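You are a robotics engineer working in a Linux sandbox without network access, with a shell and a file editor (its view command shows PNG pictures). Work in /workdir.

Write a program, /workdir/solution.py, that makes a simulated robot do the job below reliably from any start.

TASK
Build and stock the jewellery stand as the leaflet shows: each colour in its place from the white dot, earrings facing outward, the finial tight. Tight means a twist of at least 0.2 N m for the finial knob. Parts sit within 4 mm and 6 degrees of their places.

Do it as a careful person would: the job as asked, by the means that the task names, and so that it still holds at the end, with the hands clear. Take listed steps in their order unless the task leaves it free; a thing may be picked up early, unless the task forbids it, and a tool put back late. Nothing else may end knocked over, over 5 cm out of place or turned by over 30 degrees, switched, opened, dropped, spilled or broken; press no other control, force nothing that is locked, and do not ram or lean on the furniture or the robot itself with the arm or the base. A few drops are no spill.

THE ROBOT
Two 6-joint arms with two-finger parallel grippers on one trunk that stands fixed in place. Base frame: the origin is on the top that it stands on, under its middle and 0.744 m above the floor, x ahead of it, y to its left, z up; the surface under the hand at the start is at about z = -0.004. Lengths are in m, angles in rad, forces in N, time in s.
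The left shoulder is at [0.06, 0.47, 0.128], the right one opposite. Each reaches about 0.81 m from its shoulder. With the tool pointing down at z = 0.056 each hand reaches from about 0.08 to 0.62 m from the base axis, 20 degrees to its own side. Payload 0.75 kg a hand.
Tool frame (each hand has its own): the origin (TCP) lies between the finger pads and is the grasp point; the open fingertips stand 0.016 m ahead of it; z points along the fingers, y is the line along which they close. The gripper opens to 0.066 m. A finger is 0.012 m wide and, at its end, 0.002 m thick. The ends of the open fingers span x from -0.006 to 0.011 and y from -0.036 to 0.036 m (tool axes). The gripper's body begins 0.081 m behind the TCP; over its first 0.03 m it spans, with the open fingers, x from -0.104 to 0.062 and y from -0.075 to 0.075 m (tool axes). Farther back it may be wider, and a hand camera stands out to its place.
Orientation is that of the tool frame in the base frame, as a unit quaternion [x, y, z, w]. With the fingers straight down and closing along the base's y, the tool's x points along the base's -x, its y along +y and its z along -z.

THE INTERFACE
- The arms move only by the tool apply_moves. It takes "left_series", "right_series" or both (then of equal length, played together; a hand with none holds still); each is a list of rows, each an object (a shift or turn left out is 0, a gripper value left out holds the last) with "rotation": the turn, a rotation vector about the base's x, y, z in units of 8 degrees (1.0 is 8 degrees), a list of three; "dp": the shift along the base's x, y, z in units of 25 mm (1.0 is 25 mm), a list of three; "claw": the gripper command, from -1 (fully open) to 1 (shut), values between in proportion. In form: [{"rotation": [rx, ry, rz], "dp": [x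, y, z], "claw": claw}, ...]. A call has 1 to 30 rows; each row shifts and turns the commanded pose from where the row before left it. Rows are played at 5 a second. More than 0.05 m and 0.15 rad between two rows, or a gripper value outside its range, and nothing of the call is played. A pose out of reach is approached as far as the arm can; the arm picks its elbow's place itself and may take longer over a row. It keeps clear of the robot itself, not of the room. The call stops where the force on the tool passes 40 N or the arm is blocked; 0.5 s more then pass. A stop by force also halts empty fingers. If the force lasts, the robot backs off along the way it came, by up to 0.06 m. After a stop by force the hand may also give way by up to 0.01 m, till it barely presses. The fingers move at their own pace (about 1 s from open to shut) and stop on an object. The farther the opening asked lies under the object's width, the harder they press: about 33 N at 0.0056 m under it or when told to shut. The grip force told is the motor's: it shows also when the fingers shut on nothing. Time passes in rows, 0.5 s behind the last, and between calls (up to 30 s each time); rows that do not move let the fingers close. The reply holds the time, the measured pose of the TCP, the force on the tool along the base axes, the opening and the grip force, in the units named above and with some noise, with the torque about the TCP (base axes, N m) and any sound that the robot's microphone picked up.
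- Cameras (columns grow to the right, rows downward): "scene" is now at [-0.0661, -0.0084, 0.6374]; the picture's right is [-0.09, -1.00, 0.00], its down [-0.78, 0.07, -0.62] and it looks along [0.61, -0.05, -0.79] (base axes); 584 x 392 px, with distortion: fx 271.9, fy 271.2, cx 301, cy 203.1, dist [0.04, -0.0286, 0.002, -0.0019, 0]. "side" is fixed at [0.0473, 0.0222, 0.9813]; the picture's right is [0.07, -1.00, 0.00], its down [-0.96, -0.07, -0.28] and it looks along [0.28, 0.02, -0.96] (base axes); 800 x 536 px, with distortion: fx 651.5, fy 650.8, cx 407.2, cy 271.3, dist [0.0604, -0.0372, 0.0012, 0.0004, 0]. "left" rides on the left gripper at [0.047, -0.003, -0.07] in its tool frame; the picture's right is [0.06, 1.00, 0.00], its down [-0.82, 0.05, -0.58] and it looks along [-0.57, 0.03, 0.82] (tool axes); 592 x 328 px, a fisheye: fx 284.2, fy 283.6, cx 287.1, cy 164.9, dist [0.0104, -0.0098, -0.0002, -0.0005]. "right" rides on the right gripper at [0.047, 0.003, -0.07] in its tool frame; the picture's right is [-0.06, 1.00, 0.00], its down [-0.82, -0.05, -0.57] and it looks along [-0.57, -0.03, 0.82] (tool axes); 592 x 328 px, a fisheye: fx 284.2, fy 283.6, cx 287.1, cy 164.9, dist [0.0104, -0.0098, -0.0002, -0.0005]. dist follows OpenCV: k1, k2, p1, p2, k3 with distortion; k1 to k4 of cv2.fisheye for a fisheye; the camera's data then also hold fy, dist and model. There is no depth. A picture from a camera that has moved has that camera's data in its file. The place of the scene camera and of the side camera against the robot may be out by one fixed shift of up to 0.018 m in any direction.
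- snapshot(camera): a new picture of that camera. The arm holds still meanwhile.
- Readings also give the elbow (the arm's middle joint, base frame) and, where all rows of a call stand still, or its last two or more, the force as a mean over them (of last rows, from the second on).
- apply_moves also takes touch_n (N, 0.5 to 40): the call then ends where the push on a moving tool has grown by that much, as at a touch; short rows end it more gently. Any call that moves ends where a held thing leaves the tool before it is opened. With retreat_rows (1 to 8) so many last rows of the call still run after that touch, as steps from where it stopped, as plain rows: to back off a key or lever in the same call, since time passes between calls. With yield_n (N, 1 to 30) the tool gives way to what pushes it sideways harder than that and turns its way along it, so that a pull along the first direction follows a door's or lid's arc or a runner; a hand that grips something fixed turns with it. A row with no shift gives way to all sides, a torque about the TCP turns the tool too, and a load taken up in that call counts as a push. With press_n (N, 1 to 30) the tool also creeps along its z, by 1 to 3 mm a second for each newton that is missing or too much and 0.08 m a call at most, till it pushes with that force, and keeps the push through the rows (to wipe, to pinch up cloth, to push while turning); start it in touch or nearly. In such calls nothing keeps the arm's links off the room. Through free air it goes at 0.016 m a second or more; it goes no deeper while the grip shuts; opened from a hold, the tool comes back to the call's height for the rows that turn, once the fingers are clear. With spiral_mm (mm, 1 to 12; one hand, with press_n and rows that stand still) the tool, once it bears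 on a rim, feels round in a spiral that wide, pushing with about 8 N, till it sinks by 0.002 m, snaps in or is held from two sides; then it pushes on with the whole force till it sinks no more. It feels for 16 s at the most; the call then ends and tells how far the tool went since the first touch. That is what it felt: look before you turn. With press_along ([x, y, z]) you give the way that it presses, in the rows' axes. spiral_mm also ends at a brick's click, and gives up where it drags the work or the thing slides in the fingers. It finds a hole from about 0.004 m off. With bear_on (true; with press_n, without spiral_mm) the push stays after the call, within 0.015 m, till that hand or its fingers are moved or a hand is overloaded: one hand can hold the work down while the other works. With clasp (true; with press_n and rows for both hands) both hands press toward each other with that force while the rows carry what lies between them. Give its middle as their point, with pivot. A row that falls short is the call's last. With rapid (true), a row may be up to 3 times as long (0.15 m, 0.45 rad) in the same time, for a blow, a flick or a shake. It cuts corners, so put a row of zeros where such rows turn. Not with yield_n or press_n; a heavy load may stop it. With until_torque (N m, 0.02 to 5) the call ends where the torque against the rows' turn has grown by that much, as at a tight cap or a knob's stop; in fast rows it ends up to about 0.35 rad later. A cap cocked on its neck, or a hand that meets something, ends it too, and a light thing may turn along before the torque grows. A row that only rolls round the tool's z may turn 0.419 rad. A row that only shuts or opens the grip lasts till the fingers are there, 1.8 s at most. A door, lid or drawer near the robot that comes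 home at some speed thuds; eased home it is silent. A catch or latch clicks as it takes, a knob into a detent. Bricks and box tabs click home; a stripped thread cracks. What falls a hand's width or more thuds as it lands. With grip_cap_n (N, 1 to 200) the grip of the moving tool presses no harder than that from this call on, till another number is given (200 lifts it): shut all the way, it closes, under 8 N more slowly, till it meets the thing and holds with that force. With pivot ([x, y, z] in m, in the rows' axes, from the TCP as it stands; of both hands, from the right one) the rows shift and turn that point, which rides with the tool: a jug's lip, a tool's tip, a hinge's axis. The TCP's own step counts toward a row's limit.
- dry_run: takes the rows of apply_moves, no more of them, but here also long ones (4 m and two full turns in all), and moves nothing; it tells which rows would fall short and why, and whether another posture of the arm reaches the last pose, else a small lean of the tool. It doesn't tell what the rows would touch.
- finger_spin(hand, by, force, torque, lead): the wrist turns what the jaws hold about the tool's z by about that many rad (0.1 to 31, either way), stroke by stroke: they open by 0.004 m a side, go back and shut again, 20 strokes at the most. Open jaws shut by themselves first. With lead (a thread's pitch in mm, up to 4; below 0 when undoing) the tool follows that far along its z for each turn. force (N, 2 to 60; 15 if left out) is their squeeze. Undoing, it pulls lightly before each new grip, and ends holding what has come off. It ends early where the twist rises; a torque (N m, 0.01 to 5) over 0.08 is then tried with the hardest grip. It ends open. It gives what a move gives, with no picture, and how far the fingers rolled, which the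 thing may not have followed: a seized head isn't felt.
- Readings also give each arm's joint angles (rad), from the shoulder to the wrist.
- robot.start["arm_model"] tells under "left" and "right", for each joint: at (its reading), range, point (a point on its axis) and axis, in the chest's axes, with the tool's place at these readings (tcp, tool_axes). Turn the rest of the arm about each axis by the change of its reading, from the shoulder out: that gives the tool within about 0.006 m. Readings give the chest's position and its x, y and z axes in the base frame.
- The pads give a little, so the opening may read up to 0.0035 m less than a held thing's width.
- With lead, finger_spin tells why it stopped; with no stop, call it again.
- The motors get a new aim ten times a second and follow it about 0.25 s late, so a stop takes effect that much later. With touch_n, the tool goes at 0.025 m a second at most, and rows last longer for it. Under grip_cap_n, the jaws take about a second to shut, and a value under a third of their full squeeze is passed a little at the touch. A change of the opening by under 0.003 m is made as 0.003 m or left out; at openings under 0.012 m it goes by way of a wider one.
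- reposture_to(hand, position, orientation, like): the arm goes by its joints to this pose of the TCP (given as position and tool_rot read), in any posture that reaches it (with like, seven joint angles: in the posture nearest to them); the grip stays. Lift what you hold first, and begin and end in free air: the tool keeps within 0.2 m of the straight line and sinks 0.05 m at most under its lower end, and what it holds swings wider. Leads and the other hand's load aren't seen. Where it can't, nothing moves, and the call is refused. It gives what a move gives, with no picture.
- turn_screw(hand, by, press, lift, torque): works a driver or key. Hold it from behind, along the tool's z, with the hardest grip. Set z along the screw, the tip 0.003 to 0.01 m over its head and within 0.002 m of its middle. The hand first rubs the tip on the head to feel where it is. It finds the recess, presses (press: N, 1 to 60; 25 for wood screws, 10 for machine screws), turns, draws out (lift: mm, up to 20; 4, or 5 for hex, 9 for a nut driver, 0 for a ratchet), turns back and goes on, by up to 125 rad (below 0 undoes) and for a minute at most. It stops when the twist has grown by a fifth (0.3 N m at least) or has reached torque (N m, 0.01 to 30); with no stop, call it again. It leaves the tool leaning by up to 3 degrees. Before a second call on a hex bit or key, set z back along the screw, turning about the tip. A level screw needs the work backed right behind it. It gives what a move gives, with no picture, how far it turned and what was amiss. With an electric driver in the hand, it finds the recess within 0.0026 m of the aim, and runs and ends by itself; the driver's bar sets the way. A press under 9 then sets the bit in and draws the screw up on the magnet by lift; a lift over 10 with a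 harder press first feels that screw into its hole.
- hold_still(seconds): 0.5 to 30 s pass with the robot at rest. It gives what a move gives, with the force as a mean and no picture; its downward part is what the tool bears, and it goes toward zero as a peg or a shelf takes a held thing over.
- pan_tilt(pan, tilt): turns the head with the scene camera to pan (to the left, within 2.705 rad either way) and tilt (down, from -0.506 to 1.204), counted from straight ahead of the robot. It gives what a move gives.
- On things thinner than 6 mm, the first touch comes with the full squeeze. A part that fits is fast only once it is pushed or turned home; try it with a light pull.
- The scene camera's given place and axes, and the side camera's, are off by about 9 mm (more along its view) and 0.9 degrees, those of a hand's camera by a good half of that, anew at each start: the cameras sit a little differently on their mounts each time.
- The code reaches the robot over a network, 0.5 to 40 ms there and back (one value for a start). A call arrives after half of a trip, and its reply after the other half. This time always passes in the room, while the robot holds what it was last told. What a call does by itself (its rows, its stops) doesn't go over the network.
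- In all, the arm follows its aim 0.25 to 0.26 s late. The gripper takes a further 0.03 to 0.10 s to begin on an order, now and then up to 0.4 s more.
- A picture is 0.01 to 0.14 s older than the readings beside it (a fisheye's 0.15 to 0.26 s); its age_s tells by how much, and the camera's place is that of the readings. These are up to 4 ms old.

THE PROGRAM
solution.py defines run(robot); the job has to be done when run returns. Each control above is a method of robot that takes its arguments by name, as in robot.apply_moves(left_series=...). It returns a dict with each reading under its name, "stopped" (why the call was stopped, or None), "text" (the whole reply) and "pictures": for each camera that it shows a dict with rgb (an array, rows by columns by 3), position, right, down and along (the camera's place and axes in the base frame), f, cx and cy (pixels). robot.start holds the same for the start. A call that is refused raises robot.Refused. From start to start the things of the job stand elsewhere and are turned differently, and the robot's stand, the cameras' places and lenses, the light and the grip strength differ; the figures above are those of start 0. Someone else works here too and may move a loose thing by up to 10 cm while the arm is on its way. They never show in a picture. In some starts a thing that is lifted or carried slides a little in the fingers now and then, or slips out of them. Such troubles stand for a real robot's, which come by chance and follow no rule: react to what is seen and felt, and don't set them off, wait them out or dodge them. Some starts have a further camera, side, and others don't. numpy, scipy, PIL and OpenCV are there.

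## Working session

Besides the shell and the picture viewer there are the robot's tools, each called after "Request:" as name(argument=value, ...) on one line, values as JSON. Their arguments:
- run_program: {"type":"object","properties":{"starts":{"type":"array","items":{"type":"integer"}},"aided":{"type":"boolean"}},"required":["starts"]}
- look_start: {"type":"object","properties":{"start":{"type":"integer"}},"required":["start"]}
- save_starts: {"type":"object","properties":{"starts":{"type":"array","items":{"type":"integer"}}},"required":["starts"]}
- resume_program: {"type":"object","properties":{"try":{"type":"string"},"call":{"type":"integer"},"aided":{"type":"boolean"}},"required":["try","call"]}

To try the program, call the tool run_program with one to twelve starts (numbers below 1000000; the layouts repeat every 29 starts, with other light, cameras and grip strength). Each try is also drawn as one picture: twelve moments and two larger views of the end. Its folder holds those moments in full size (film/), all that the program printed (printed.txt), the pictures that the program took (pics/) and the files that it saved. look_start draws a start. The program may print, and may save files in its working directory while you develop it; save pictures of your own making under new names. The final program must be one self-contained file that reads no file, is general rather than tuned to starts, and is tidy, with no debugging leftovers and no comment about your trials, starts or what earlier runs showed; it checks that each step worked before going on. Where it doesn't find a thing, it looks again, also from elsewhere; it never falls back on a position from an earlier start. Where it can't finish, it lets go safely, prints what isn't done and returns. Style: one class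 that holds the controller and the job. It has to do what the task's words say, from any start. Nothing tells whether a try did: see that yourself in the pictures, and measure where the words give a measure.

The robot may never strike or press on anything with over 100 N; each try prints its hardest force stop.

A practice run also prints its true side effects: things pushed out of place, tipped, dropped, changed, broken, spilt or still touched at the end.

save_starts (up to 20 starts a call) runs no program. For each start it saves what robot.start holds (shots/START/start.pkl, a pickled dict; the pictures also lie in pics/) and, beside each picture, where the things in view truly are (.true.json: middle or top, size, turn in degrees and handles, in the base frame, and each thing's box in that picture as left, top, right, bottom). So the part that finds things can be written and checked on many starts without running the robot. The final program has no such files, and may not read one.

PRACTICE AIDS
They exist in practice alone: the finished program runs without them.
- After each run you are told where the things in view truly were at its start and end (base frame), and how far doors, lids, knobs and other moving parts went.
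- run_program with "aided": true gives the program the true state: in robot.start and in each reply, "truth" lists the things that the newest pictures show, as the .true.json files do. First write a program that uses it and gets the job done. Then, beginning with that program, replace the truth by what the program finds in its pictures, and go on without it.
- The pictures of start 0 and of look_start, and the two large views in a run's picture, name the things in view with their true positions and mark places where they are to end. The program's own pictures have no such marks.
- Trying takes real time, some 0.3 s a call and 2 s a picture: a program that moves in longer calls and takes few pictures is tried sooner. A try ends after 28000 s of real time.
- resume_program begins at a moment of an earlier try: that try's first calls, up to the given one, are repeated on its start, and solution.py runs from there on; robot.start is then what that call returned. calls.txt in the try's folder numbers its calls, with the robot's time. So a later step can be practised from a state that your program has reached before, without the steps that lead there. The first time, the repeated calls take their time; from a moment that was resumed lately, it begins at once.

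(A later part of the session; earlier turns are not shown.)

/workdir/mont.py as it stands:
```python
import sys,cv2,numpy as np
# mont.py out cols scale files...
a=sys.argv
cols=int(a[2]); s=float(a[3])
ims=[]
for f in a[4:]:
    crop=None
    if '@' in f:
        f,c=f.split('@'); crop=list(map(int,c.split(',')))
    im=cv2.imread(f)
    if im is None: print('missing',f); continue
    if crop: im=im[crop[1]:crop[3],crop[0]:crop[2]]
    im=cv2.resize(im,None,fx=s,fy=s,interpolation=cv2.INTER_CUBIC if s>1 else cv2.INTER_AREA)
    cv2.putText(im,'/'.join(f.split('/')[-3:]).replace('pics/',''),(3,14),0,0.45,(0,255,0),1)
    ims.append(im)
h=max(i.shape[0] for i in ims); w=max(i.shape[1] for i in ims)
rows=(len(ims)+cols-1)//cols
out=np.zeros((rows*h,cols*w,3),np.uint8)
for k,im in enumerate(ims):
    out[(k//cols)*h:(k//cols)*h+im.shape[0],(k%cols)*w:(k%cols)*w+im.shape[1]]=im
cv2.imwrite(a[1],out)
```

View /tmp/v/a.png

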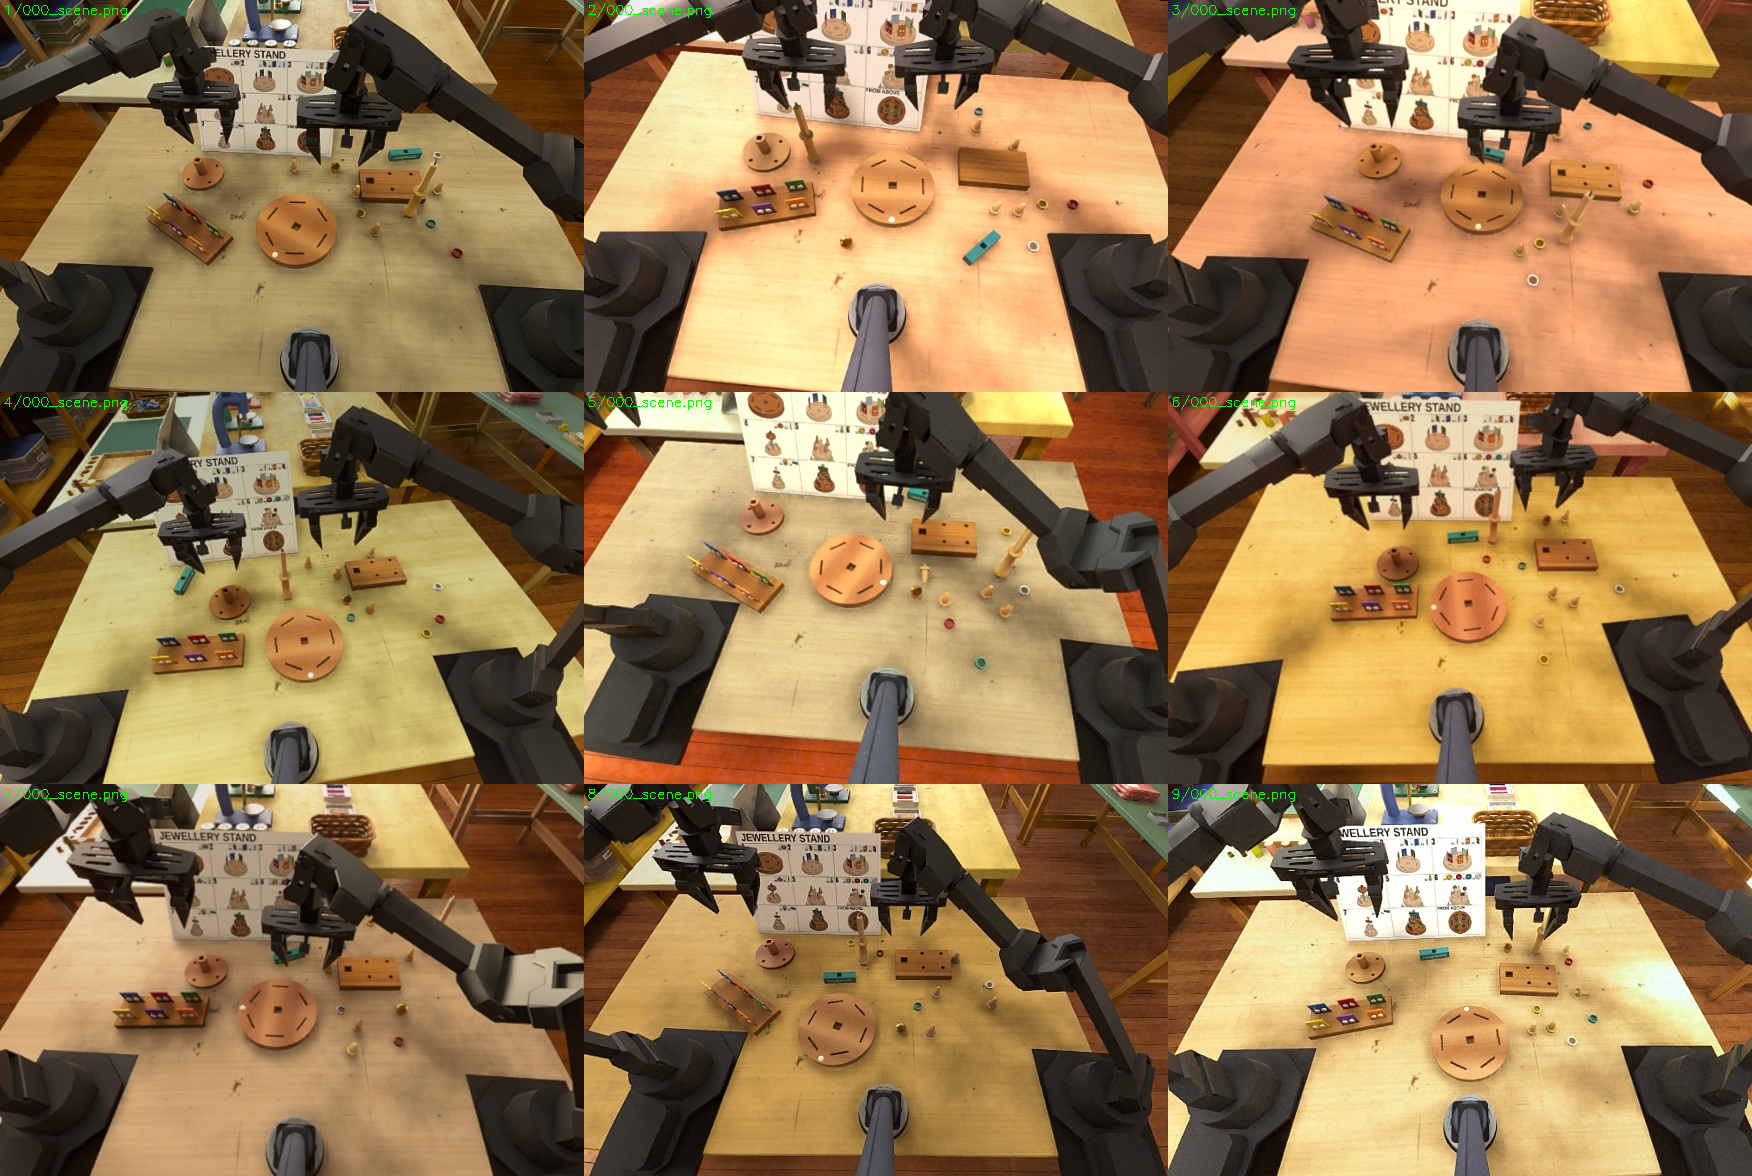

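View /tmp/v/b.png

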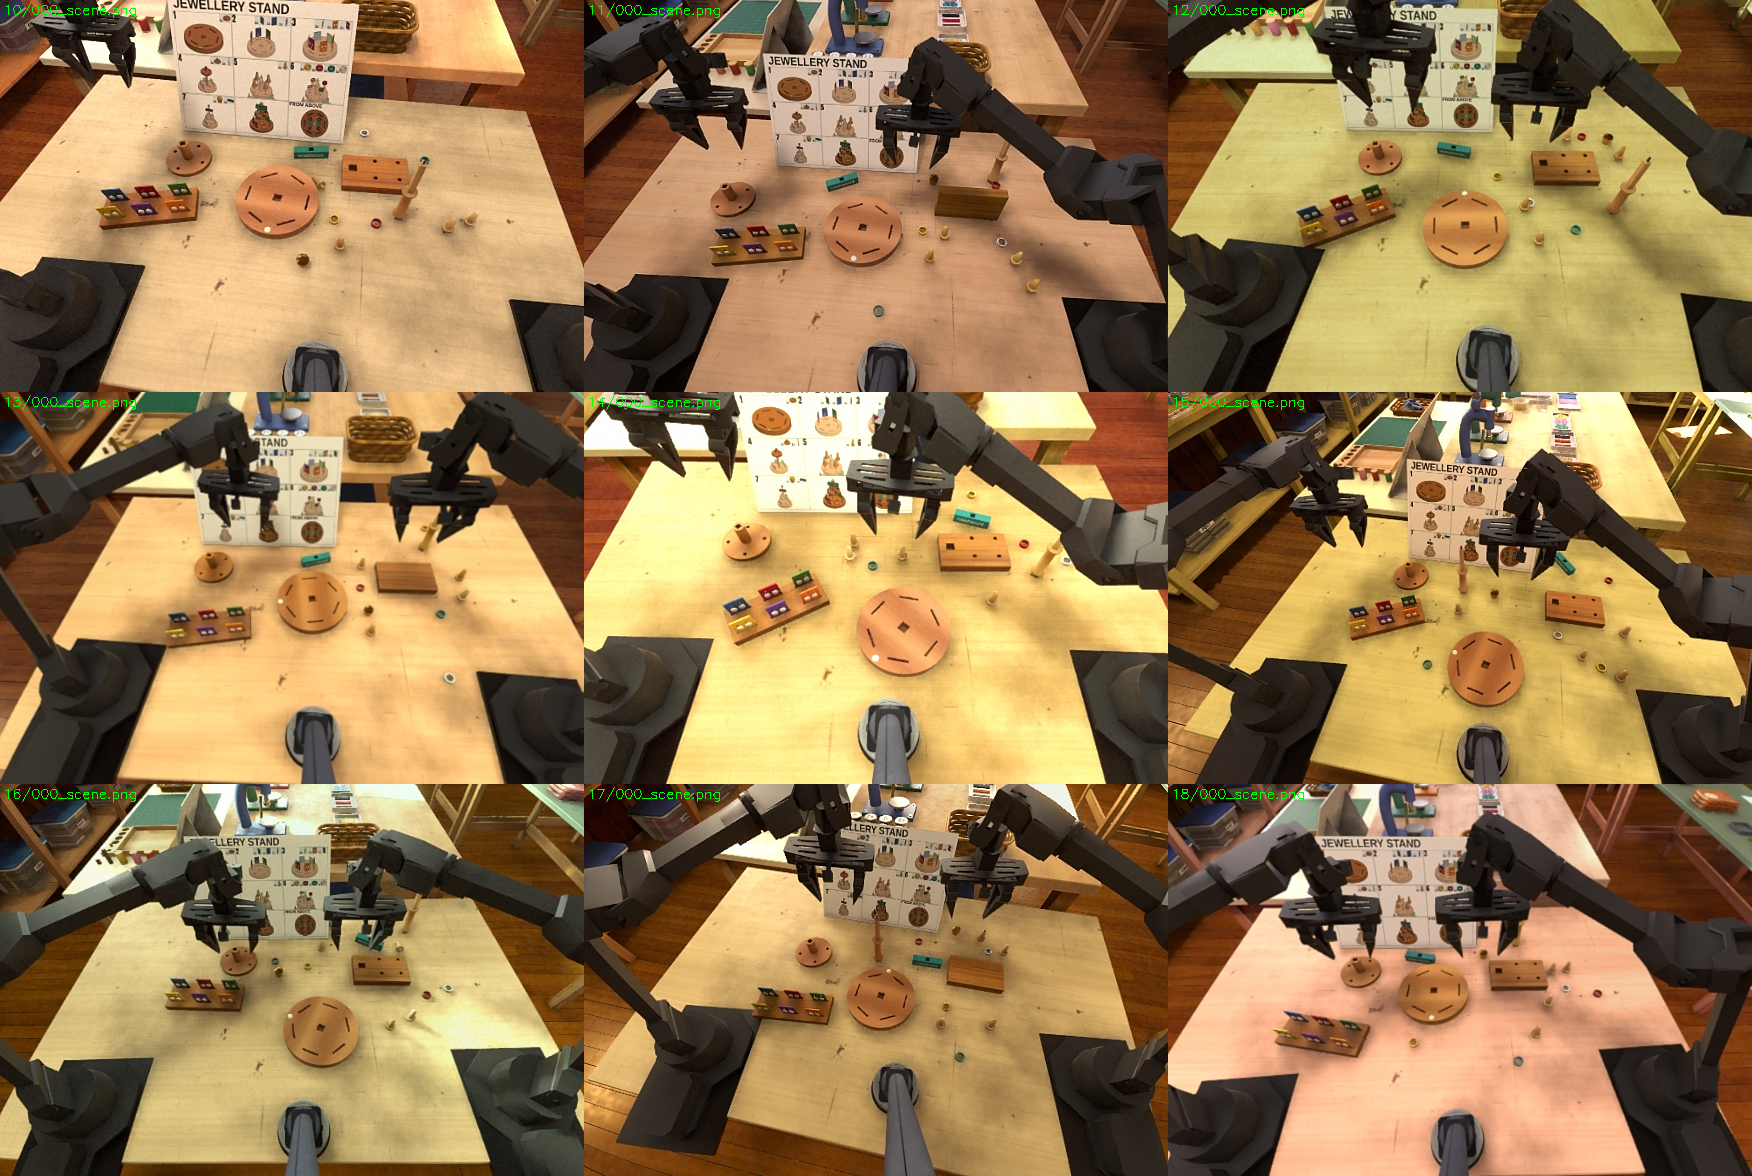

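Request:
save_starts(starts=[20,21,22,23,24,25,26,27,28,29,30,31,32,33,34,35,36,37,38,39])

```text
shots/20: start.pkl, pics/000_scene.true.json, pics/000_right.true.json, pics/000_left.true.json, pics/000_side.true.json
shots/21: start.pkl, pics/000_scene.true.json, pics/000_right.true.json, pics/000_left.true.json, pics/000_side.true.json
shots/22: start.pkl, pics/000_scene.true.json, pics/000_right.true.json, pics/000_left.true.json, pics/000_side.true.json
shots/23: start.pkl, pics/000_scene.true.json, pics/000_right.true.json, pics/000_left.true.json, pics/000_side.true.json
shots/24: start.pkl, pics/000_scene.true.json, pics/000_right.true.json, pics/000_left.true.json, pics/000_side.true.json
shots/25: start.pkl, pics/000_scene.true.json, pics/000_right.true.json, pics/000_left.true.json, pics/000_side.true.json
shots/26: start.pkl, pics/000_scene.true.json, pics/000_right.true.json, pics/000_left.true.json, pics/000_side.true.json
shots/27: start.pkl, pics/000_scene.true.json, pics/000_right.true.json, pics/000_left.true.json, pics/000_side.true.json
shots/28: start.pkl, pics/000_scene.true.json, pics/000_right.true.json, pics/000_left.true.json, pics/000_side.true.json
shots/29: start.pkl, pics/000_scene.true.json, pics/000_right.true.json, pics/000_left.true.json, pics/000_side.true.json
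shots/30: start.pkl, pics/000_scene.true.json, pics/000_right.true.json, pics/000_left.true.json, pics/000_side.true.json
shots/31: start.pkl, pics/000_scene.true.json, pics/000_right.true.json, pics/000_left.true.json, pics/000_side.true.json
shots/32: start.pkl, pics/000_scene.true.json, pics/000_right.true.json, pics/000_left.true.json, pics/000_side.true.json
shots/33: start.pkl, pics/000_scene.true.json, pics/000_right.true.json, pics/000_left.true.json, pics/000_side.true.json
shots/34: start.pkl, pics/000_scene.true.json, pics/000_right.true.json, pics/000_left.true.json, pics/000_side.true.json
shots/35: start.pkl, pics/000_scene.true.json, pics/000_right.true.json, pics/000_left.true.json, pics/000_side.true.json
shots/36: start.pkl, pics/000_scene.true.json, pics/000_right.true.json, pics/000_left.true.json, pics/000_side.true.json
shots/37: start.pkl, pics/000_scene.true.json, pics/000_right.true.json, pics/000_left.true.json, pics/000_side.true.json
shots/38: start.pkl, pics/000_scene.true.json, pics/000_right.true.json, pics/000_left.true.json, pics/000_side.true.json
shots/39: start.pkl, pics/000_scene.true.json, pics/000_right.true.json, pics/000_left.true.json, pics/000_side.true.json
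```

```bash
cd /workdir; cat > truth.py <<'E'
import json,glob
def things(s):
    out={}
    for f in glob.glob(f'/workdir/shots/{s}/pics/*.true.json'):
        for t in json.load(open(f))['things']:
            k=(t['name'],tuple(t.get('centre',t.get('top',[]))))
            out[k]={a:b for a,b in t.items() if a!='box'}
    return sorted(out.values(),key=lambda t:t['name'])
E
python3 -c "
from truth import *
import collections
names=collections.Counter()
keys=set()
for s in range(40):
    for t in things(s): names[t['name']]+=1; keys|=set(t)
print(names,keys)
for n in ['jewellery stand base','stand post','ring tier','header sign']:
    print(n)
    for s in range(33):
        for t in things(s):
            if t['name']==n: print(s,t['centre'],t['size'],t['yaw'],t['tilt'],t['foot_top_z'])
"
```

```text
Counter({'drop earring card': 160, 'resin ring': 160, 'ring cone': 160, 'header sign': 40, 'jewellery stand base': 40, 'ring tier': 40, 'stand post': 40}) {'name', 'size', 'foot_top_z', 'tilt', 'centre', 'yaw'}
jewellery stand base
0 [0.338, 0.083, 0.009] [0.192, 0.192, 0.026] -90.0 0 [-0.004, 0.022]
1 [0.283, 0.044, 0.004] [0.196, 0.196, 0.026] -119.0 0 [-0.009, 0.017]
2 [0.274, -0.031, 0.005] [0.186, 0.186, 0.025] -92.0 0 [-0.008, 0.017]
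3 [0.332, 0.002, 0.008] [0.189, 0.189, 0.026] -94.0 0 [-0.005, 0.02]
4 [0.231, -0.053, 0.012] [0.193, 0.193, 0.026] -87.0 0 [-0.001, 0.025]
5 [0.284, 0.121, 0.01] [0.196, 0.196, 0.026] -23.0 0 [-0.003, 0.023]
6 [0.246, -0.054, 0.011] [0.183, 0.183, 0.025] -180.0 0 [-0.001, 0.024]
7 [0.29, 0.062, 0.012] [0.189, 0.189, 0.026] 180.0 0 [-0.001, 0.025]
8 [0.19, 0.131, 0.008] [0.196, 0.196, 0.026] -106.0 0 [-0.005, 0.022]
9 [0.177, -0.002, 0.009] [0.182, 0.182, 0.025] 96.0 0 [-0.003, 0.021]
10 [0.35, 0.113, 0.005] [0.19, 0.19, 0.026] -96.0 0 [-0.008, 0.018]
11 [0.305, 0.077, 0.011] [0.188, 0.188, 0.025] -98.0 0 [-0.001, 0.024]
12 [0.252, 0.073, 0.011] [0.183, 0.183, 0.025] 99.0 0 [-0.002, 0.023]
13 [0.32, 0.023, 0.003] [0.183, 0.183, 0.025] -169.0 0 [-0.01, 0.015]
14 [0.195, -0.025, 0.011] [0.19, 0.19, 0.026] -129.0 0 [-0.001, 0.024]
15 [0.188, 0.005, 0.007] [0.19, 0.19, 0.026] 162.0 0 [-0.006, 0.02]
16 [0.224, -0.048, 0.009] [0.188, 0.188, 0.025] 155.0 0 [-0.003, 0.022]
17 [0.23, 0.054, 0.01] [0.184, 0.184, 0.025] 80.0 0 [-0.002, 0.023]
18 [0.366, 0.047, 0.011] [0.193, 0.193, 0.026] -93.0 0 [-0.002, 0.024]
19 [0.33, 0.099, 0.011] [0.182, 0.182, 0.025] -101.0 0 [-0.002, 0.023]
20 [0.259, 0.082, 0.01] [0.186, 0.186, 0.025] -85.0 0 [-0.003, 0.022]
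21 [0.266, 0.015, 0.012] [0.187, 0.187, 0.025] 92.0 0 [-0.001, 0.024]
22 [0.336, 0.075, 0.006] [0.193, 0.193, 0.026] -90.0 0 [-0.007, 0.019]
23 [0.274, 0.057, 0.005] [0.186, 0.186, 0.025] -157.0 0 [-0.008, 0.017]
24 [0.331, -0.072, 0.009] [0.19, 0.19, 0.026] -95.0 0 [-0.004, 0.022]
25 [0.302, -0.01, 0.003] [0.185, 0.185, 0.025] -95.0 0 [-0.01, 0.015]
26 [0.236, 0.038, 0.004] [0.184, 0.184, 0.025] 171.0 0 [-0.009, 0.016]
27 [0.329, 0.156, 0.009] [0.195, 0.195, 0.026] -84.0 0 [-0.004, 0.022]
28 [0.184, 0.036, 0.011] [0.195, 0.195, 0.026] 84.0 0 [-0.002, 0.024]
29 [0.338, 0.083, 0.009] [0.192, 0.192, 0.026] -89.0 0 [-0.004, 0.022]
30 [0.283, 0.044, 0.004] [0.196, 0.196, 0.026] -119.0 0 [-0.009, 0.017]
31 [0.274, -0.031, 0.005] [0.186, 0.186, 0.025] -92.0 0 [-0.008, 0.017]
32 [0.332, 0.002, 0.008] [0.189, 0.189, 0.026] -94.0 0 [-0.005, 0.02]
stand post
0 [0.233, -0.242, 0.094] [0.031, 0.031, 0.196] -75.0 0 [-0.004, 0.192]
1 [0.346, -0.238, 0.091] [0.032, 0.032, 0.2] -18.0 0 [-0.009, 0.191]
2 [0.356, 0.156, 0.088] [0.03, 0.03, 0.191] 163.0 0 [-0.008, 0.183]
3 [0.231, -0.178, 0.092] [0.031, 0.031, 0.194] 129.0 0 [-0.005, 0.188]
4 [0.383, -0.018, 0.098] [0.031, 0.031, 0.197] -171.0 0 [-0.001, 0.196]
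5 [0.317, -0.24, 0.097] [0.032, 0.032, 0.2] -73.0 0 [-0.003, 0.197]
6 [0.446, -0.145, 0.093] [0.03, 0.03, 0.188] 140.0 0 [-0.001, 0.187]
7 [0.531, -0.346, 0.096] [0.031, 0.031, 0.194] 175.0 0 [-0.001, 0.193]
8 [0.412, 0.085, 0.095] [0.032, 0.032, 0.2] -9.0 0 [-0.005, 0.196]
9 [0.46, -0.201, 0.09] [0.03, 0.03, 0.186] 29.0 0 [-0.003, 0.183]
10 [0.337, -0.165, 0.09] [0.031, 0.031, 0.194] 175.0 0 [-0.008, 0.187]
11 [0.49, -0.265, 0.095] [0.031, 0.031, 0.192] 39.0 0 [-0.001, 0.191]
12 [0.341, -0.251, 0.092] [0.03, 0.03, 0.187] 103.0 0 [-0.002, 0.185]
13 [0.54, -0.298, 0.084] [0.03, 0.03, 0.187] -133.0 0 [-0.01, 0.177]
14 [0.35, -0.331, 0.096] [0.031, 0.031, 0.195] 145.0 0 [-0.001, 0.193]
15 [0.434, 0.088, 0.091] [0.031, 0.031, 0.194] 7.0 0 [-0.006, 0.188]
16 [0.58, -0.35, 0.093] [0.031, 0.031, 0.192] -82.0 0 [-0.003, 0.189]
17 [0.364, 0.076, 0.092] [0.03, 0.03, 0.188] -81.0 0 [-0.002, 0.186]
18 [0.545, -0.22, 0.097] [0.032, 0.032, 0.198] 100.0 0 [-0.002, 0.196]
19 [0.166, -0.288, 0.092] [0.03, 0.03, 0.186] -175.0 0 [-0.002, 0.185]
20 [0.201, -0.23, 0.093] [0.03, 0.03, 0.191] 31.0 0 [-0.003, 0.188]
21 [0.303, -0.179, 0.095] [0.031, 0.031, 0.191] 96.0 0 [-0.001, 0.19]
22 [0.391, -0.282, 0.092] [0.032, 0.032, 0.198] 78.0 0 [-0.007, 0.191]
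23 [0.061, -0.171, 0.087] [0.03, 0.03, 0.19] 63.0 0 [-0.008, 0.183]
24 [0.448, -0.267, 0.094] [0.031, 0.031, 0.195] 14.0 0 [-0.004, 0.191]
25 [0.024, -0.25, 0.085] [0.03, 0.03, 0.189] -76.0 0 [-0.01, 0.18]
26 [0.206, -0.246, 0.085] [0.03, 0.03, 0.188] 29.0 0 [-0.009, 0.179]
27 [0.64, -0.024, 0.096] [0.032, 0.032, 0.2] -90.0 0 [-0.004, 0.196]
28 [0.505, -0.133, 0.097] [0.032, 0.032, 0.2] 25.0 0 [-0.002, 0.197]
29 [0.233, -0.242, 0.094] [0.031, 0.031, 0.196] -75.0 0 [-0.004, 0.192]
30 [0.346, -0.238, 0.091] [0.032, 0.032, 0.2] -18.0 0 [-0.009, 0.191]
31 [0.356, 0.156, 0.088] [0.03, 0.03, 0.191] 163.0 0 [-0.008, 0.183]
32 [0.231, -0.178, 0.092] [0.031, 0.031, 0.194] 129.0 0 [-0.005, 0.188]
ring tier
0 [0.404, 0.314, 0.026] [0.114, 0.114, 0.061] -77.0 0 [-0.004, 0.057]
1 [0.454, 0.322, 0.022] [0.116, 0.116, 0.062] -6.0 0 [-0.009, 0.053]
2 [0.377, 0.273, 0.022] [0.11, 0.11, 0.059] 178.0 0 [-0.008, 0.051]
3 [0.437, 0.266, 0.025] [0.112, 0.112, 0.06] -39.0 0 [-0.005, 0.055]
4 [0.385, 0.144, 0.029] [0.114, 0.114, 0.061] 16.0 0 [-0.001, 0.06]
5 [0.423, 0.391, 0.028] [0.116, 0.116, 0.062] -72.0 0 [-0.003, 0.059]
6 [0.397, 0.115, 0.028] [0.109, 0.109, 0.058] -100.0 0 [-0.001, 0.057]
7 [0.41, 0.27, 0.029] [0.112, 0.112, 0.06] 103.0 0 [-0.001, 0.059]
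8 [0.43, 0.366, 0.026] [0.116, 0.116, 0.062] 100.0 0 [-0.005, 0.057]
9 [0.406, 0.293, 0.025] [0.108, 0.108, 0.058] 88.0 0 [-0.003, 0.054]
10 [0.463, 0.358, 0.022] [0.112, 0.112, 0.06] -66.0 0 [-0.008, 0.052]
11 [0.386, 0.434, 0.028] [0.111, 0.111, 0.059] 91.0 0 [-0.001, 0.058]
12 [0.429, 0.317, 0.027] [0.108, 0.108, 0.058] -74.0 0 [-0.002, 0.056]
13 [0.415, 0.312, 0.019] [0.108, 0.108, 0.058] 1.0 0 [-0.01, 0.048]
14 [0.42, 0.356, 0.029] [0.113, 0.113, 0.06] -35.0 0 [-0.001, 0.059]
15 [0.482, 0.266, 0.024] [0.112, 0.112, 0.06] 165.0 0 [-0.006, 0.054]
16 [0.468, 0.19, 0.026] [0.111, 0.111, 0.059] -72.0 0 [-0.003, 0.056]
17 [0.373, 0.275, 0.027] [0.109, 0.109, 0.058] 153.0 0 [-0.002, 0.056]
18 [0.464, 0.264, 0.029] [0.115, 0.115, 0.061] -75.0 0 [-0.002, 0.059]
19 [0.46, 0.329, 0.027] [0.108, 0.108, 0.058] -88.0 0 [-0.002, 0.056]
20 [0.386, 0.323, 0.027] [0.11, 0.11, 0.059] -75.0 0 [-0.003, 0.056]
21 [0.423, 0.235, 0.029] [0.111, 0.111, 0.059] -70.0 0 [-0.001, 0.058]
22 [0.427, 0.292, 0.023] [0.114, 0.114, 0.061] 116.0 0 [-0.007, 0.054]
23 [0.4, 0.334, 0.022] [0.11, 0.11, 0.059] 90.0 0 [-0.008, 0.051]
24 [0.391, 0.126, 0.026] [0.112, 0.112, 0.06] 124.0 0 [-0.004, 0.056]
25 [0.426, 0.227, 0.02] [0.109, 0.109, 0.058] -92.0 0 [-0.01, 0.049]
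26 [0.466, 0.291, 0.02] [0.109, 0.109, 0.058] -112.0 0 [-0.009, 0.049]
27 [0.4, 0.378, 0.027] [0.116, 0.116, 0.062] -71.0 0 [-0.004, 0.057]
28 [0.386, 0.32, 0.029] [0.115, 0.115, 0.062] -124.0 0 [-0.002, 0.059]
29 [0.404, 0.314, 0.026] [0.114, 0.114, 0.061] -77.0 0 [-0.004, 0.057]
30 [0.454, 0.322, 0.022] [0.116, 0.116, 0.062] -6.0 0 [-0.009, 0.053]
31 [0.376, 0.273, 0.022] [0.11, 0.11, 0.059] 178.0 0 [-0.008, 0.051]
32 [0.437, 0.266, 0.025] [0.112, 0.112, 0.06] -39.0 0 [-0.005, 0.055]
header sign
0 [0.481, 0.101, 0.009] [0.09, 0.022, 0.025] -103.0 0 [-0.004, 0.021]
1 [0.554, -0.258, 0.004] [0.092, 0.022, 0.026] 99.0 0 [-0.009, 0.017]
2 [0.132, -0.215, 0.005] [0.088, 0.021, 0.025] -50.0 0 [-0.008, 0.017]
3 [0.465, -0.01, 0.007] [0.089, 0.021, 0.025] -107.0 0 [-0.005, 0.02]
4 [0.474, 0.281, 0.012] [0.09, 0.022, 0.026] -15.0 0 [-0.001, 0.024]
5 [0.546, -0.041, 0.01] [0.092, 0.022, 0.026] -105.0 0 [-0.003, 0.023]
6 [0.462, -0.065, 0.011] [0.086, 0.021, 0.024] -90.0 0 [-0.001, 0.023]
7 [0.475, 0.049, 0.012] [0.089, 0.021, 0.025] 113.0 0 [-0.001, 0.024]
8 [0.348, 0.15, 0.008] [0.092, 0.022, 0.026] -84.0 0 [-0.005, 0.021]
9 [0.45, 0.1, 0.009] [0.085, 0.02, 0.024] -81.0 0 [-0.003, 0.021]
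10 [0.506, 0.047, 0.005] [0.089, 0.021, 0.025] -83.0 0 [-0.008, 0.018]
11 [0.456, 0.151, 0.011] [0.088, 0.021, 0.025] -64.0 0 [-0.001, 0.024]
12 [0.472, 0.133, 0.01] [0.086, 0.021, 0.024] -95.0 0 [-0.002, 0.022]
13 [0.462, 0.021, 0.003] [0.086, 0.021, 0.024] -70.0 0 [-0.01, 0.015]
14 [0.508, -0.199, 0.011] [0.089, 0.021, 0.025] -107.0 0 [-0.001, 0.024]
15 [0.575, -0.239, 0.007] [0.089, 0.021, 0.025] -151.0 0 [-0.006, 0.019]
16 [0.528, -0.224, 0.009] [0.088, 0.021, 0.025] -122.0 0 [-0.003, 0.021]
17 [0.363, -0.072, 0.01] [0.086, 0.021, 0.024] -96.0 0 [-0.002, 0.022]
18 [0.501, 0.088, 0.011] [0.091, 0.022, 0.026] -105.0 0 [-0.002, 0.024]
19 [0.468, 0.024, 0.011] [0.085, 0.02, 0.024] -103.0 0 [-0.002, 0.023]
20 [0.417, 0.146, 0.01] [0.087, 0.021, 0.025] -40.0 0 [-0.003, 0.022]
21 [0.418, 0.115, 0.011] [0.088, 0.021, 0.025] 38.0 0 [-0.001, 0.024]
22 [0.488, 0.102, 0.006] [0.091, 0.022, 0.026] 53.0 0 [-0.007, 0.018]
23 [0.436, 0.109, 0.005] [0.087, 0.021, 0.025] -80.0 0 [-0.008, 0.017]
24 [0.479, -0.157, 0.009] [0.089, 0.021, 0.025] 79.0 0 [-0.004, 0.022]
25 [0.441, 0.016, 0.003] [0.087, 0.021, 0.025] -112.0 0 [-0.01, 0.015]
26 [0.408, 0.136, 0.004] [0.086, 0.021, 0.024] 81.0 0 [-0.009, 0.016]
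27 [0.484, 0.193, 0.009] [0.092, 0.022, 0.026] -104.0 0 [-0.004, 0.022]
28 [0.524, -0.017, 0.011] [0.092, 0.022, 0.026] -85.0 0 [-0.002, 0.024]
29 [0.481, 0.101, 0.009] [0.09, 0.022, 0.025] -103.0 0 [-0.004, 0.021]
30 [0.554, -0.258, 0.004] [0.092, 0.022, 0.026] 99.0 0 [-0.009, 0.017]
31 [0.132, -0.215, 0.005] [0.088, 0.021, 0.025] -50.0 0 [-0.008, 0.017]
32 [0.465, -0.01, 0.007] [0.089, 0.021, 0.025] -107.0 0 [-0.005, 0.02]
```

```bash
cd /workdir; python3 -c "
from truth import *
for n in ['ring cone','resin ring','drop earring card']:
    print(n)
    for s in range(31):
        T=[t for t in things(s) if t['name']==n]
        print(s,T[0]['size'],' '.join('(%.2f,%.2f%s)'%(t['centre'][0],t['centre'][1],(' T%d y%d'%(t['tilt'],t['yaw'])) if t['tilt']>3 else '') for t in T), T[0]['yaw'] if n[0]=='d' else '')
"; python3 mont.py /tmp/v/a.png 3 1 shots/{19,20,21,22,23,24,25,26,27,28,29,30}/pics/000_scene.png
```

```text
ring cone
0 [0.024, 0.024, 0.049] (0.36,-0.05) (0.21,-0.01) (0.53,-0.16) (0.45,-0.32) 
1 [0.025, 0.025, 0.05] (0.42,-0.32) (0.28,-0.15) (0.40,-0.11) (0.48,0.06) 
2 [0.024, 0.024, 0.048] (0.45,-0.25) (0.39,-0.33) (0.22,-0.26) (0.22,-0.30) 
3 [0.024, 0.024, 0.048] (0.20,-0.08) (0.53,-0.20) (0.29,-0.17) (0.31,-0.34) 
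4 [0.025, 0.025, 0.049] (0.49,-0.09) (0.44,-0.18) (0.51,-0.30) (0.31,-0.24) 
5 [0.025, 0.025, 0.05] (0.22,-0.11) (0.21,-0.24) (0.29,-0.06 T102 y-134) (0.25,-0.20) 
6 [0.023, 0.023, 0.047] (0.25,-0.27) (0.22,-0.31) (0.18,-0.21) (0.50,-0.37) 
7 [0.024, 0.024, 0.048] (0.26,-0.13) (0.43,-0.06) (0.20,-0.12) (0.49,-0.29) 
8 [0.025, 0.025, 0.05] (0.31,-0.13) (0.19,-0.11) (0.28,-0.28) (0.43,-0.19) 
9 [0.023, 0.023, 0.046] (0.21,-0.20) (0.31,-0.30 T102 y179) (0.45,-0.28) (0.20,-0.15) 
10 [0.024, 0.024, 0.048] (0.25,-0.04) (0.31,-0.27) (0.33,-0.32) (0.41,0.02 T102 y-72) 
11 [0.024, 0.024, 0.048] (0.24,-0.08) (0.30,-0.12) (0.24,-0.28) (0.18,-0.30) 
12 [0.023, 0.023, 0.047] (0.51,-0.28) (0.32,-0.05) (0.55,-0.16) (0.24,-0.09) 
13 [0.023, 0.023, 0.047] (0.43,-0.38) (0.24,-0.13) (0.37,-0.37) (0.45,-0.11) 
14 [0.024, 0.024, 0.049] (0.42,0.10) (0.27,-0.22) (0.38,0.10) (0.38,-0.02) 
15 [0.024, 0.024, 0.048] (0.35,0.09) (0.19,-0.33) (0.24,-0.24) (0.32,-0.37) 
16 [0.024, 0.024, 0.048] (0.23,-0.23) (0.51,-0.07) (0.51,-0.31 T102 y-74) (0.25,-0.28) 
17 [0.023, 0.023, 0.047] (0.47,-0.24) (0.17,-0.23) (0.42,-0.30) (0.16,-0.11) 
18 [0.025, 0.025, 0.049] (0.22,-0.21) (0.42,-0.35) (0.31,-0.27) (0.42,-0.31) 
19 [0.023, 0.023, 0.046] (0.35,-0.04) (0.26,-0.03) (0.30,-0.28 T102 y170) (0.33,-0.29) 
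20 [0.024, 0.024, 0.048] (0.24,-0.09) (0.18,-0.14) (0.38,-0.26) (0.52,-0.11 T102 y-9) 
21 [0.024, 0.024, 0.048] (0.49,-0.34) (0.33,-0.28) (0.38,-0.12) (0.36,-0.22) 
22 [0.025, 0.025, 0.049] (0.50,-0.17) (0.29,-0.20) (0.57,-0.06) (0.32,-0.27) 
23 [0.024, 0.024, 0.047] (0.42,-0.31) (0.30,-0.18 T102 y73) (0.16,-0.11) (0.21,-0.28) 
24 [0.024, 0.024, 0.048] (0.49,-0.34 T102 y79) (0.30,-0.28) (0.30,-0.20) (0.38,-0.44) 
25 [0.024, 0.024, 0.047] (0.21,-0.22) (0.34,-0.44) (0.16,-0.25) (0.17,-0.09) 
26 [0.023, 0.023, 0.047] (0.27,-0.11) (0.35,-0.37) (0.48,-0.28) (0.33,-0.17) 
27 [0.025, 0.025, 0.05] (0.31,0.03) (0.51,-0.01) (0.44,-0.24) (0.11,-0.19 T102 y133) 
28 [0.025, 0.025, 0.05] (0.31,-0.25) (0.38,-0.00) (0.34,0.15 T102 y-19) (0.42,-0.35 T102 y-177) 
29 [0.024, 0.024, 0.049] (0.36,-0.05) (0.21,-0.01) (0.53,-0.16) (0.45,-0.32) 
30 [0.025, 0.025, 0.05] (0.42,-0.32) (0.28,-0.15) (0.40,-0.11) (0.48,0.06) 
resin ring
0 [0.023, 0.023, 0.01] (0.48,-0.02) (0.19,-0.12) (0.44,-0.28) (0.30,-0.28) 
1 [0.023, 0.023, 0.01] (0.56,-0.36) (0.32,-0.29) (0.24,-0.33) (0.34,-0.12) 
2 [0.022, 0.022, 0.01] (0.14,-0.33) (0.51,-0.26) (0.24,-0.43) (0.24,-0.37) 
3 [0.023, 0.023, 0.01] (0.14,-0.11) (0.58,-0.28) (0.39,-0.40) (0.22,-0.13) 
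4 [0.023, 0.023, 0.01] (0.37,-0.46) (0.29,-0.19) (0.26,-0.42) (0.23,-0.37) 
5 [0.023, 0.023, 0.01] (0.28,-0.29) (0.09,-0.19) (0.17,-0.12) (0.45,-0.27) 
6 [0.022, 0.022, 0.009] (0.25,-0.44) (0.35,-0.21) (0.39,-0.12) (0.10,-0.20) 
7 [0.023, 0.023, 0.01] (0.31,-0.09) (0.53,-0.10) (0.23,-0.23) (0.63,-0.19) 
8 [0.023, 0.023, 0.01] (0.35,-0.29) (0.27,-0.08) (0.45,0.04) (0.49,0.14) 
9 [0.022, 0.022, 0.009] (0.18,-0.25) (0.24,-0.31) (0.42,-0.29) (0.27,-0.17) 
10 [0.023, 0.023, 0.01] (0.60,-0.09) (0.51,-0.24) (0.31,-0.12) (0.31,-0.02) 
11 [0.022, 0.022, 0.01] (0.29,-0.26) (0.11,0.02) (0.47,-0.27) (0.31,-0.07) 
12 [0.022, 0.022, 0.009] (0.34,-0.07) (0.28,-0.17) (0.57,-0.20) (0.41,0.02) 
13 [0.022, 0.022, 0.009] (0.15,-0.30) (0.31,-0.31) (0.38,-0.11) (0.63,-0.32) 
14 [0.023, 0.023, 0.01] (0.39,-0.41) (0.36,0.05) (0.44,-0.32) (0.60,-0.21) 
15 [0.023, 0.023, 0.01] (0.30,-0.19) (0.18,0.15) (0.52,-0.38) (0.21,-0.29) 
16 [0.022, 0.022, 0.01] (0.34,-0.41) (0.46,0.08) (0.33,-0.35) (0.44,-0.02) 
17 [0.022, 0.022, 0.009] (0.42,-0.26) (0.09,-0.15) (0.45,-0.05) (0.22,-0.13) 
18 [0.023, 0.023, 0.01] (0.36,-0.33) (0.15,-0.16) (0.33,-0.42) (0.22,0.10) 
19 [0.022, 0.022, 0.009] (0.21,-0.08) (0.12,0.04) (0.07,-0.08) (0.49,-0.27) 
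20 [0.022, 0.022, 0.01] (0.11,0.03) (0.09,0.12) (0.19,-0.05) (0.47,-0.05) 
21 [0.022, 0.022, 0.01] (0.45,0.04) (0.41,-0.41) (0.13,-0.30) (0.54,-0.21) 
22 [0.023, 0.023, 0.01] (0.19,-0.07) (0.64,-0.12) (0.27,-0.14) (0.28,-0.08) 
23 [0.022, 0.022, 0.009] (0.32,-0.27) (0.23,-0.18) (0.13,-0.25) (0.29,-0.20) 
24 [0.023, 0.023, 0.01] (0.18,-0.18) (0.27,-0.48) (0.22,-0.26) (0.24,-0.43) 
25 [0.022, 0.022, 0.009] (0.21,-0.32) (0.47,-0.35) (0.29,-0.14) (0.27,-0.19) 
26 [0.022, 0.022, 0.009] (0.23,-0.16) (0.59,-0.14) (0.49,-0.10) (0.29,-0.28) 
27 [0.023, 0.023, 0.01] (0.30,-0.21) (0.19,0.07) (0.31,-0.14) (0.17,-0.17) 
28 [0.023, 0.023, 0.01] (0.24,-0.31) (0.36,0.11) (0.18,-0.18) (0.32,-0.11) 
29 [0.023, 0.023, 0.01] (0.48,-0.02) (0.19,-0.12) (0.44,-0.28) (0.30,-0.28) 
30 [0.023, 0.023, 0.01] (0.56,-0.36) (0.32,-0.29) (0.24,-0.33) (0.34,-0.12) 
drop earring card
0 [0.039, 0.005, 0.059] (0.26,0.30) (0.20,0.24) (0.22,0.38) (0.24,0.23) -101.0
1 [0.04, 0.005, 0.06] (0.29,0.29) (0.21,0.26) (0.29,0.38) (0.25,0.23) -122.0
2 [0.038, 0.005, 0.057] (0.25,0.25) (0.22,0.17) (0.19,0.31) (0.26,0.18) -79.0
3 [0.039, 0.005, 0.058] (0.26,0.26) (0.19,0.21) (0.24,0.34) (0.23,0.20) -111.0
4 [0.039, 0.005, 0.059] (0.26,0.20) (0.21,0.13) (0.21,0.28) (0.25,0.13) -92.0
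5 [0.04, 0.005, 0.06] (0.25,0.38) (0.18,0.33) (0.23,0.46) (0.22,0.31) -114.0
6 [0.037, 0.005, 0.056] (0.30,0.17) (0.25,0.10) (0.26,0.23) (0.29,0.10) -95.0
7 [0.039, 0.005, 0.058] (0.30,0.34) (0.26,0.27) (0.25,0.41) (0.30,0.27) -86.0
8 [0.04, 0.005, 0.06] (0.27,0.39) (0.19,0.36) (0.27,0.48) (0.23,0.33) -122.0
9 [0.037, 0.005, 0.056] (0.27,0.30) (0.24,0.22) (0.21,0.35) (0.28,0.23) -79.0
10 [0.039, 0.005, 0.058] (0.33,0.40) (0.29,0.32) (0.27,0.46) (0.34,0.33) -78.0
11 [0.038, 0.005, 0.057] (0.27,0.32) (0.23,0.24) (0.21,0.38) (0.28,0.25) -82.0
12 [0.037, 0.005, 0.056] (0.27,0.35) (0.26,0.27) (0.19,0.38) (0.30,0.29) -58.0
13 [0.037, 0.005, 0.056] (0.24,0.27) (0.21,0.20) (0.18,0.33) (0.26,0.21) -78.0
14 [0.039, 0.005, 0.058] (0.26,0.26) (0.25,0.17) (0.18,0.29) (0.29,0.20) -60.0
15 [0.039, 0.005, 0.058] (0.33,0.30) (0.31,0.22) (0.26,0.35) (0.36,0.24) -69.0
16 [0.038, 0.005, 0.058] (0.36,0.26) (0.31,0.20) (0.32,0.33) (0.35,0.19) -94.0
17 [0.037, 0.005, 0.056] (0.20,0.28) (0.16,0.22) (0.16,0.35) (0.20,0.22) -91.0
18 [0.039, 0.005, 0.059] (0.28,0.32) (0.22,0.26) (0.25,0.40) (0.26,0.25) -105.0
19 [0.037, 0.005, 0.056] (0.31,0.38) (0.28,0.30) (0.25,0.43) (0.33,0.31) -78.0
20 [0.038, 0.005, 0.057] (0.24,0.33) (0.19,0.27) (0.20,0.40) (0.24,0.27) -93.0
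21 [0.038, 0.005, 0.057] (0.28,0.29) (0.26,0.21) (0.22,0.34) (0.31,0.23) -72.0
22 [0.039, 0.005, 0.059] (0.30,0.40) (0.24,0.34) (0.27,0.48) (0.29,0.33) -101.0
23 [0.038, 0.005, 0.057] (0.24,0.32) (0.20,0.24) (0.18,0.38) (0.25,0.25) -81.0
24 [0.039, 0.005, 0.058] (0.26,0.20) (0.22,0.13) (0.21,0.27) (0.27,0.13) -84.0
25 [0.038, 0.005, 0.057] (0.29,0.20) (0.23,0.15) (0.26,0.28) (0.28,0.14) -102.0
26 [0.037, 0.005, 0.056] (0.31,0.28) (0.27,0.21) (0.26,0.35) (0.32,0.22) -87.0
27 [0.04, 0.005, 0.06] (0.28,0.42) (0.25,0.34) (0.23,0.48) (0.29,0.34) -82.0
28 [0.04, 0.005, 0.06] (0.24,0.28) (0.19,0.21) (0.20,0.35) (0.24,0.20) -95.0
29 [0.039, 0.005, 0.059] (0.26,0.30) (0.20,0.24) (0.22,0.38) (0.24,0.23) -101.0
30 [0.04, 0.005, 0.06] (0.29,0.29) (0.21,0.26) (0.29,0.38) (0.25,0.23) -122.0
```

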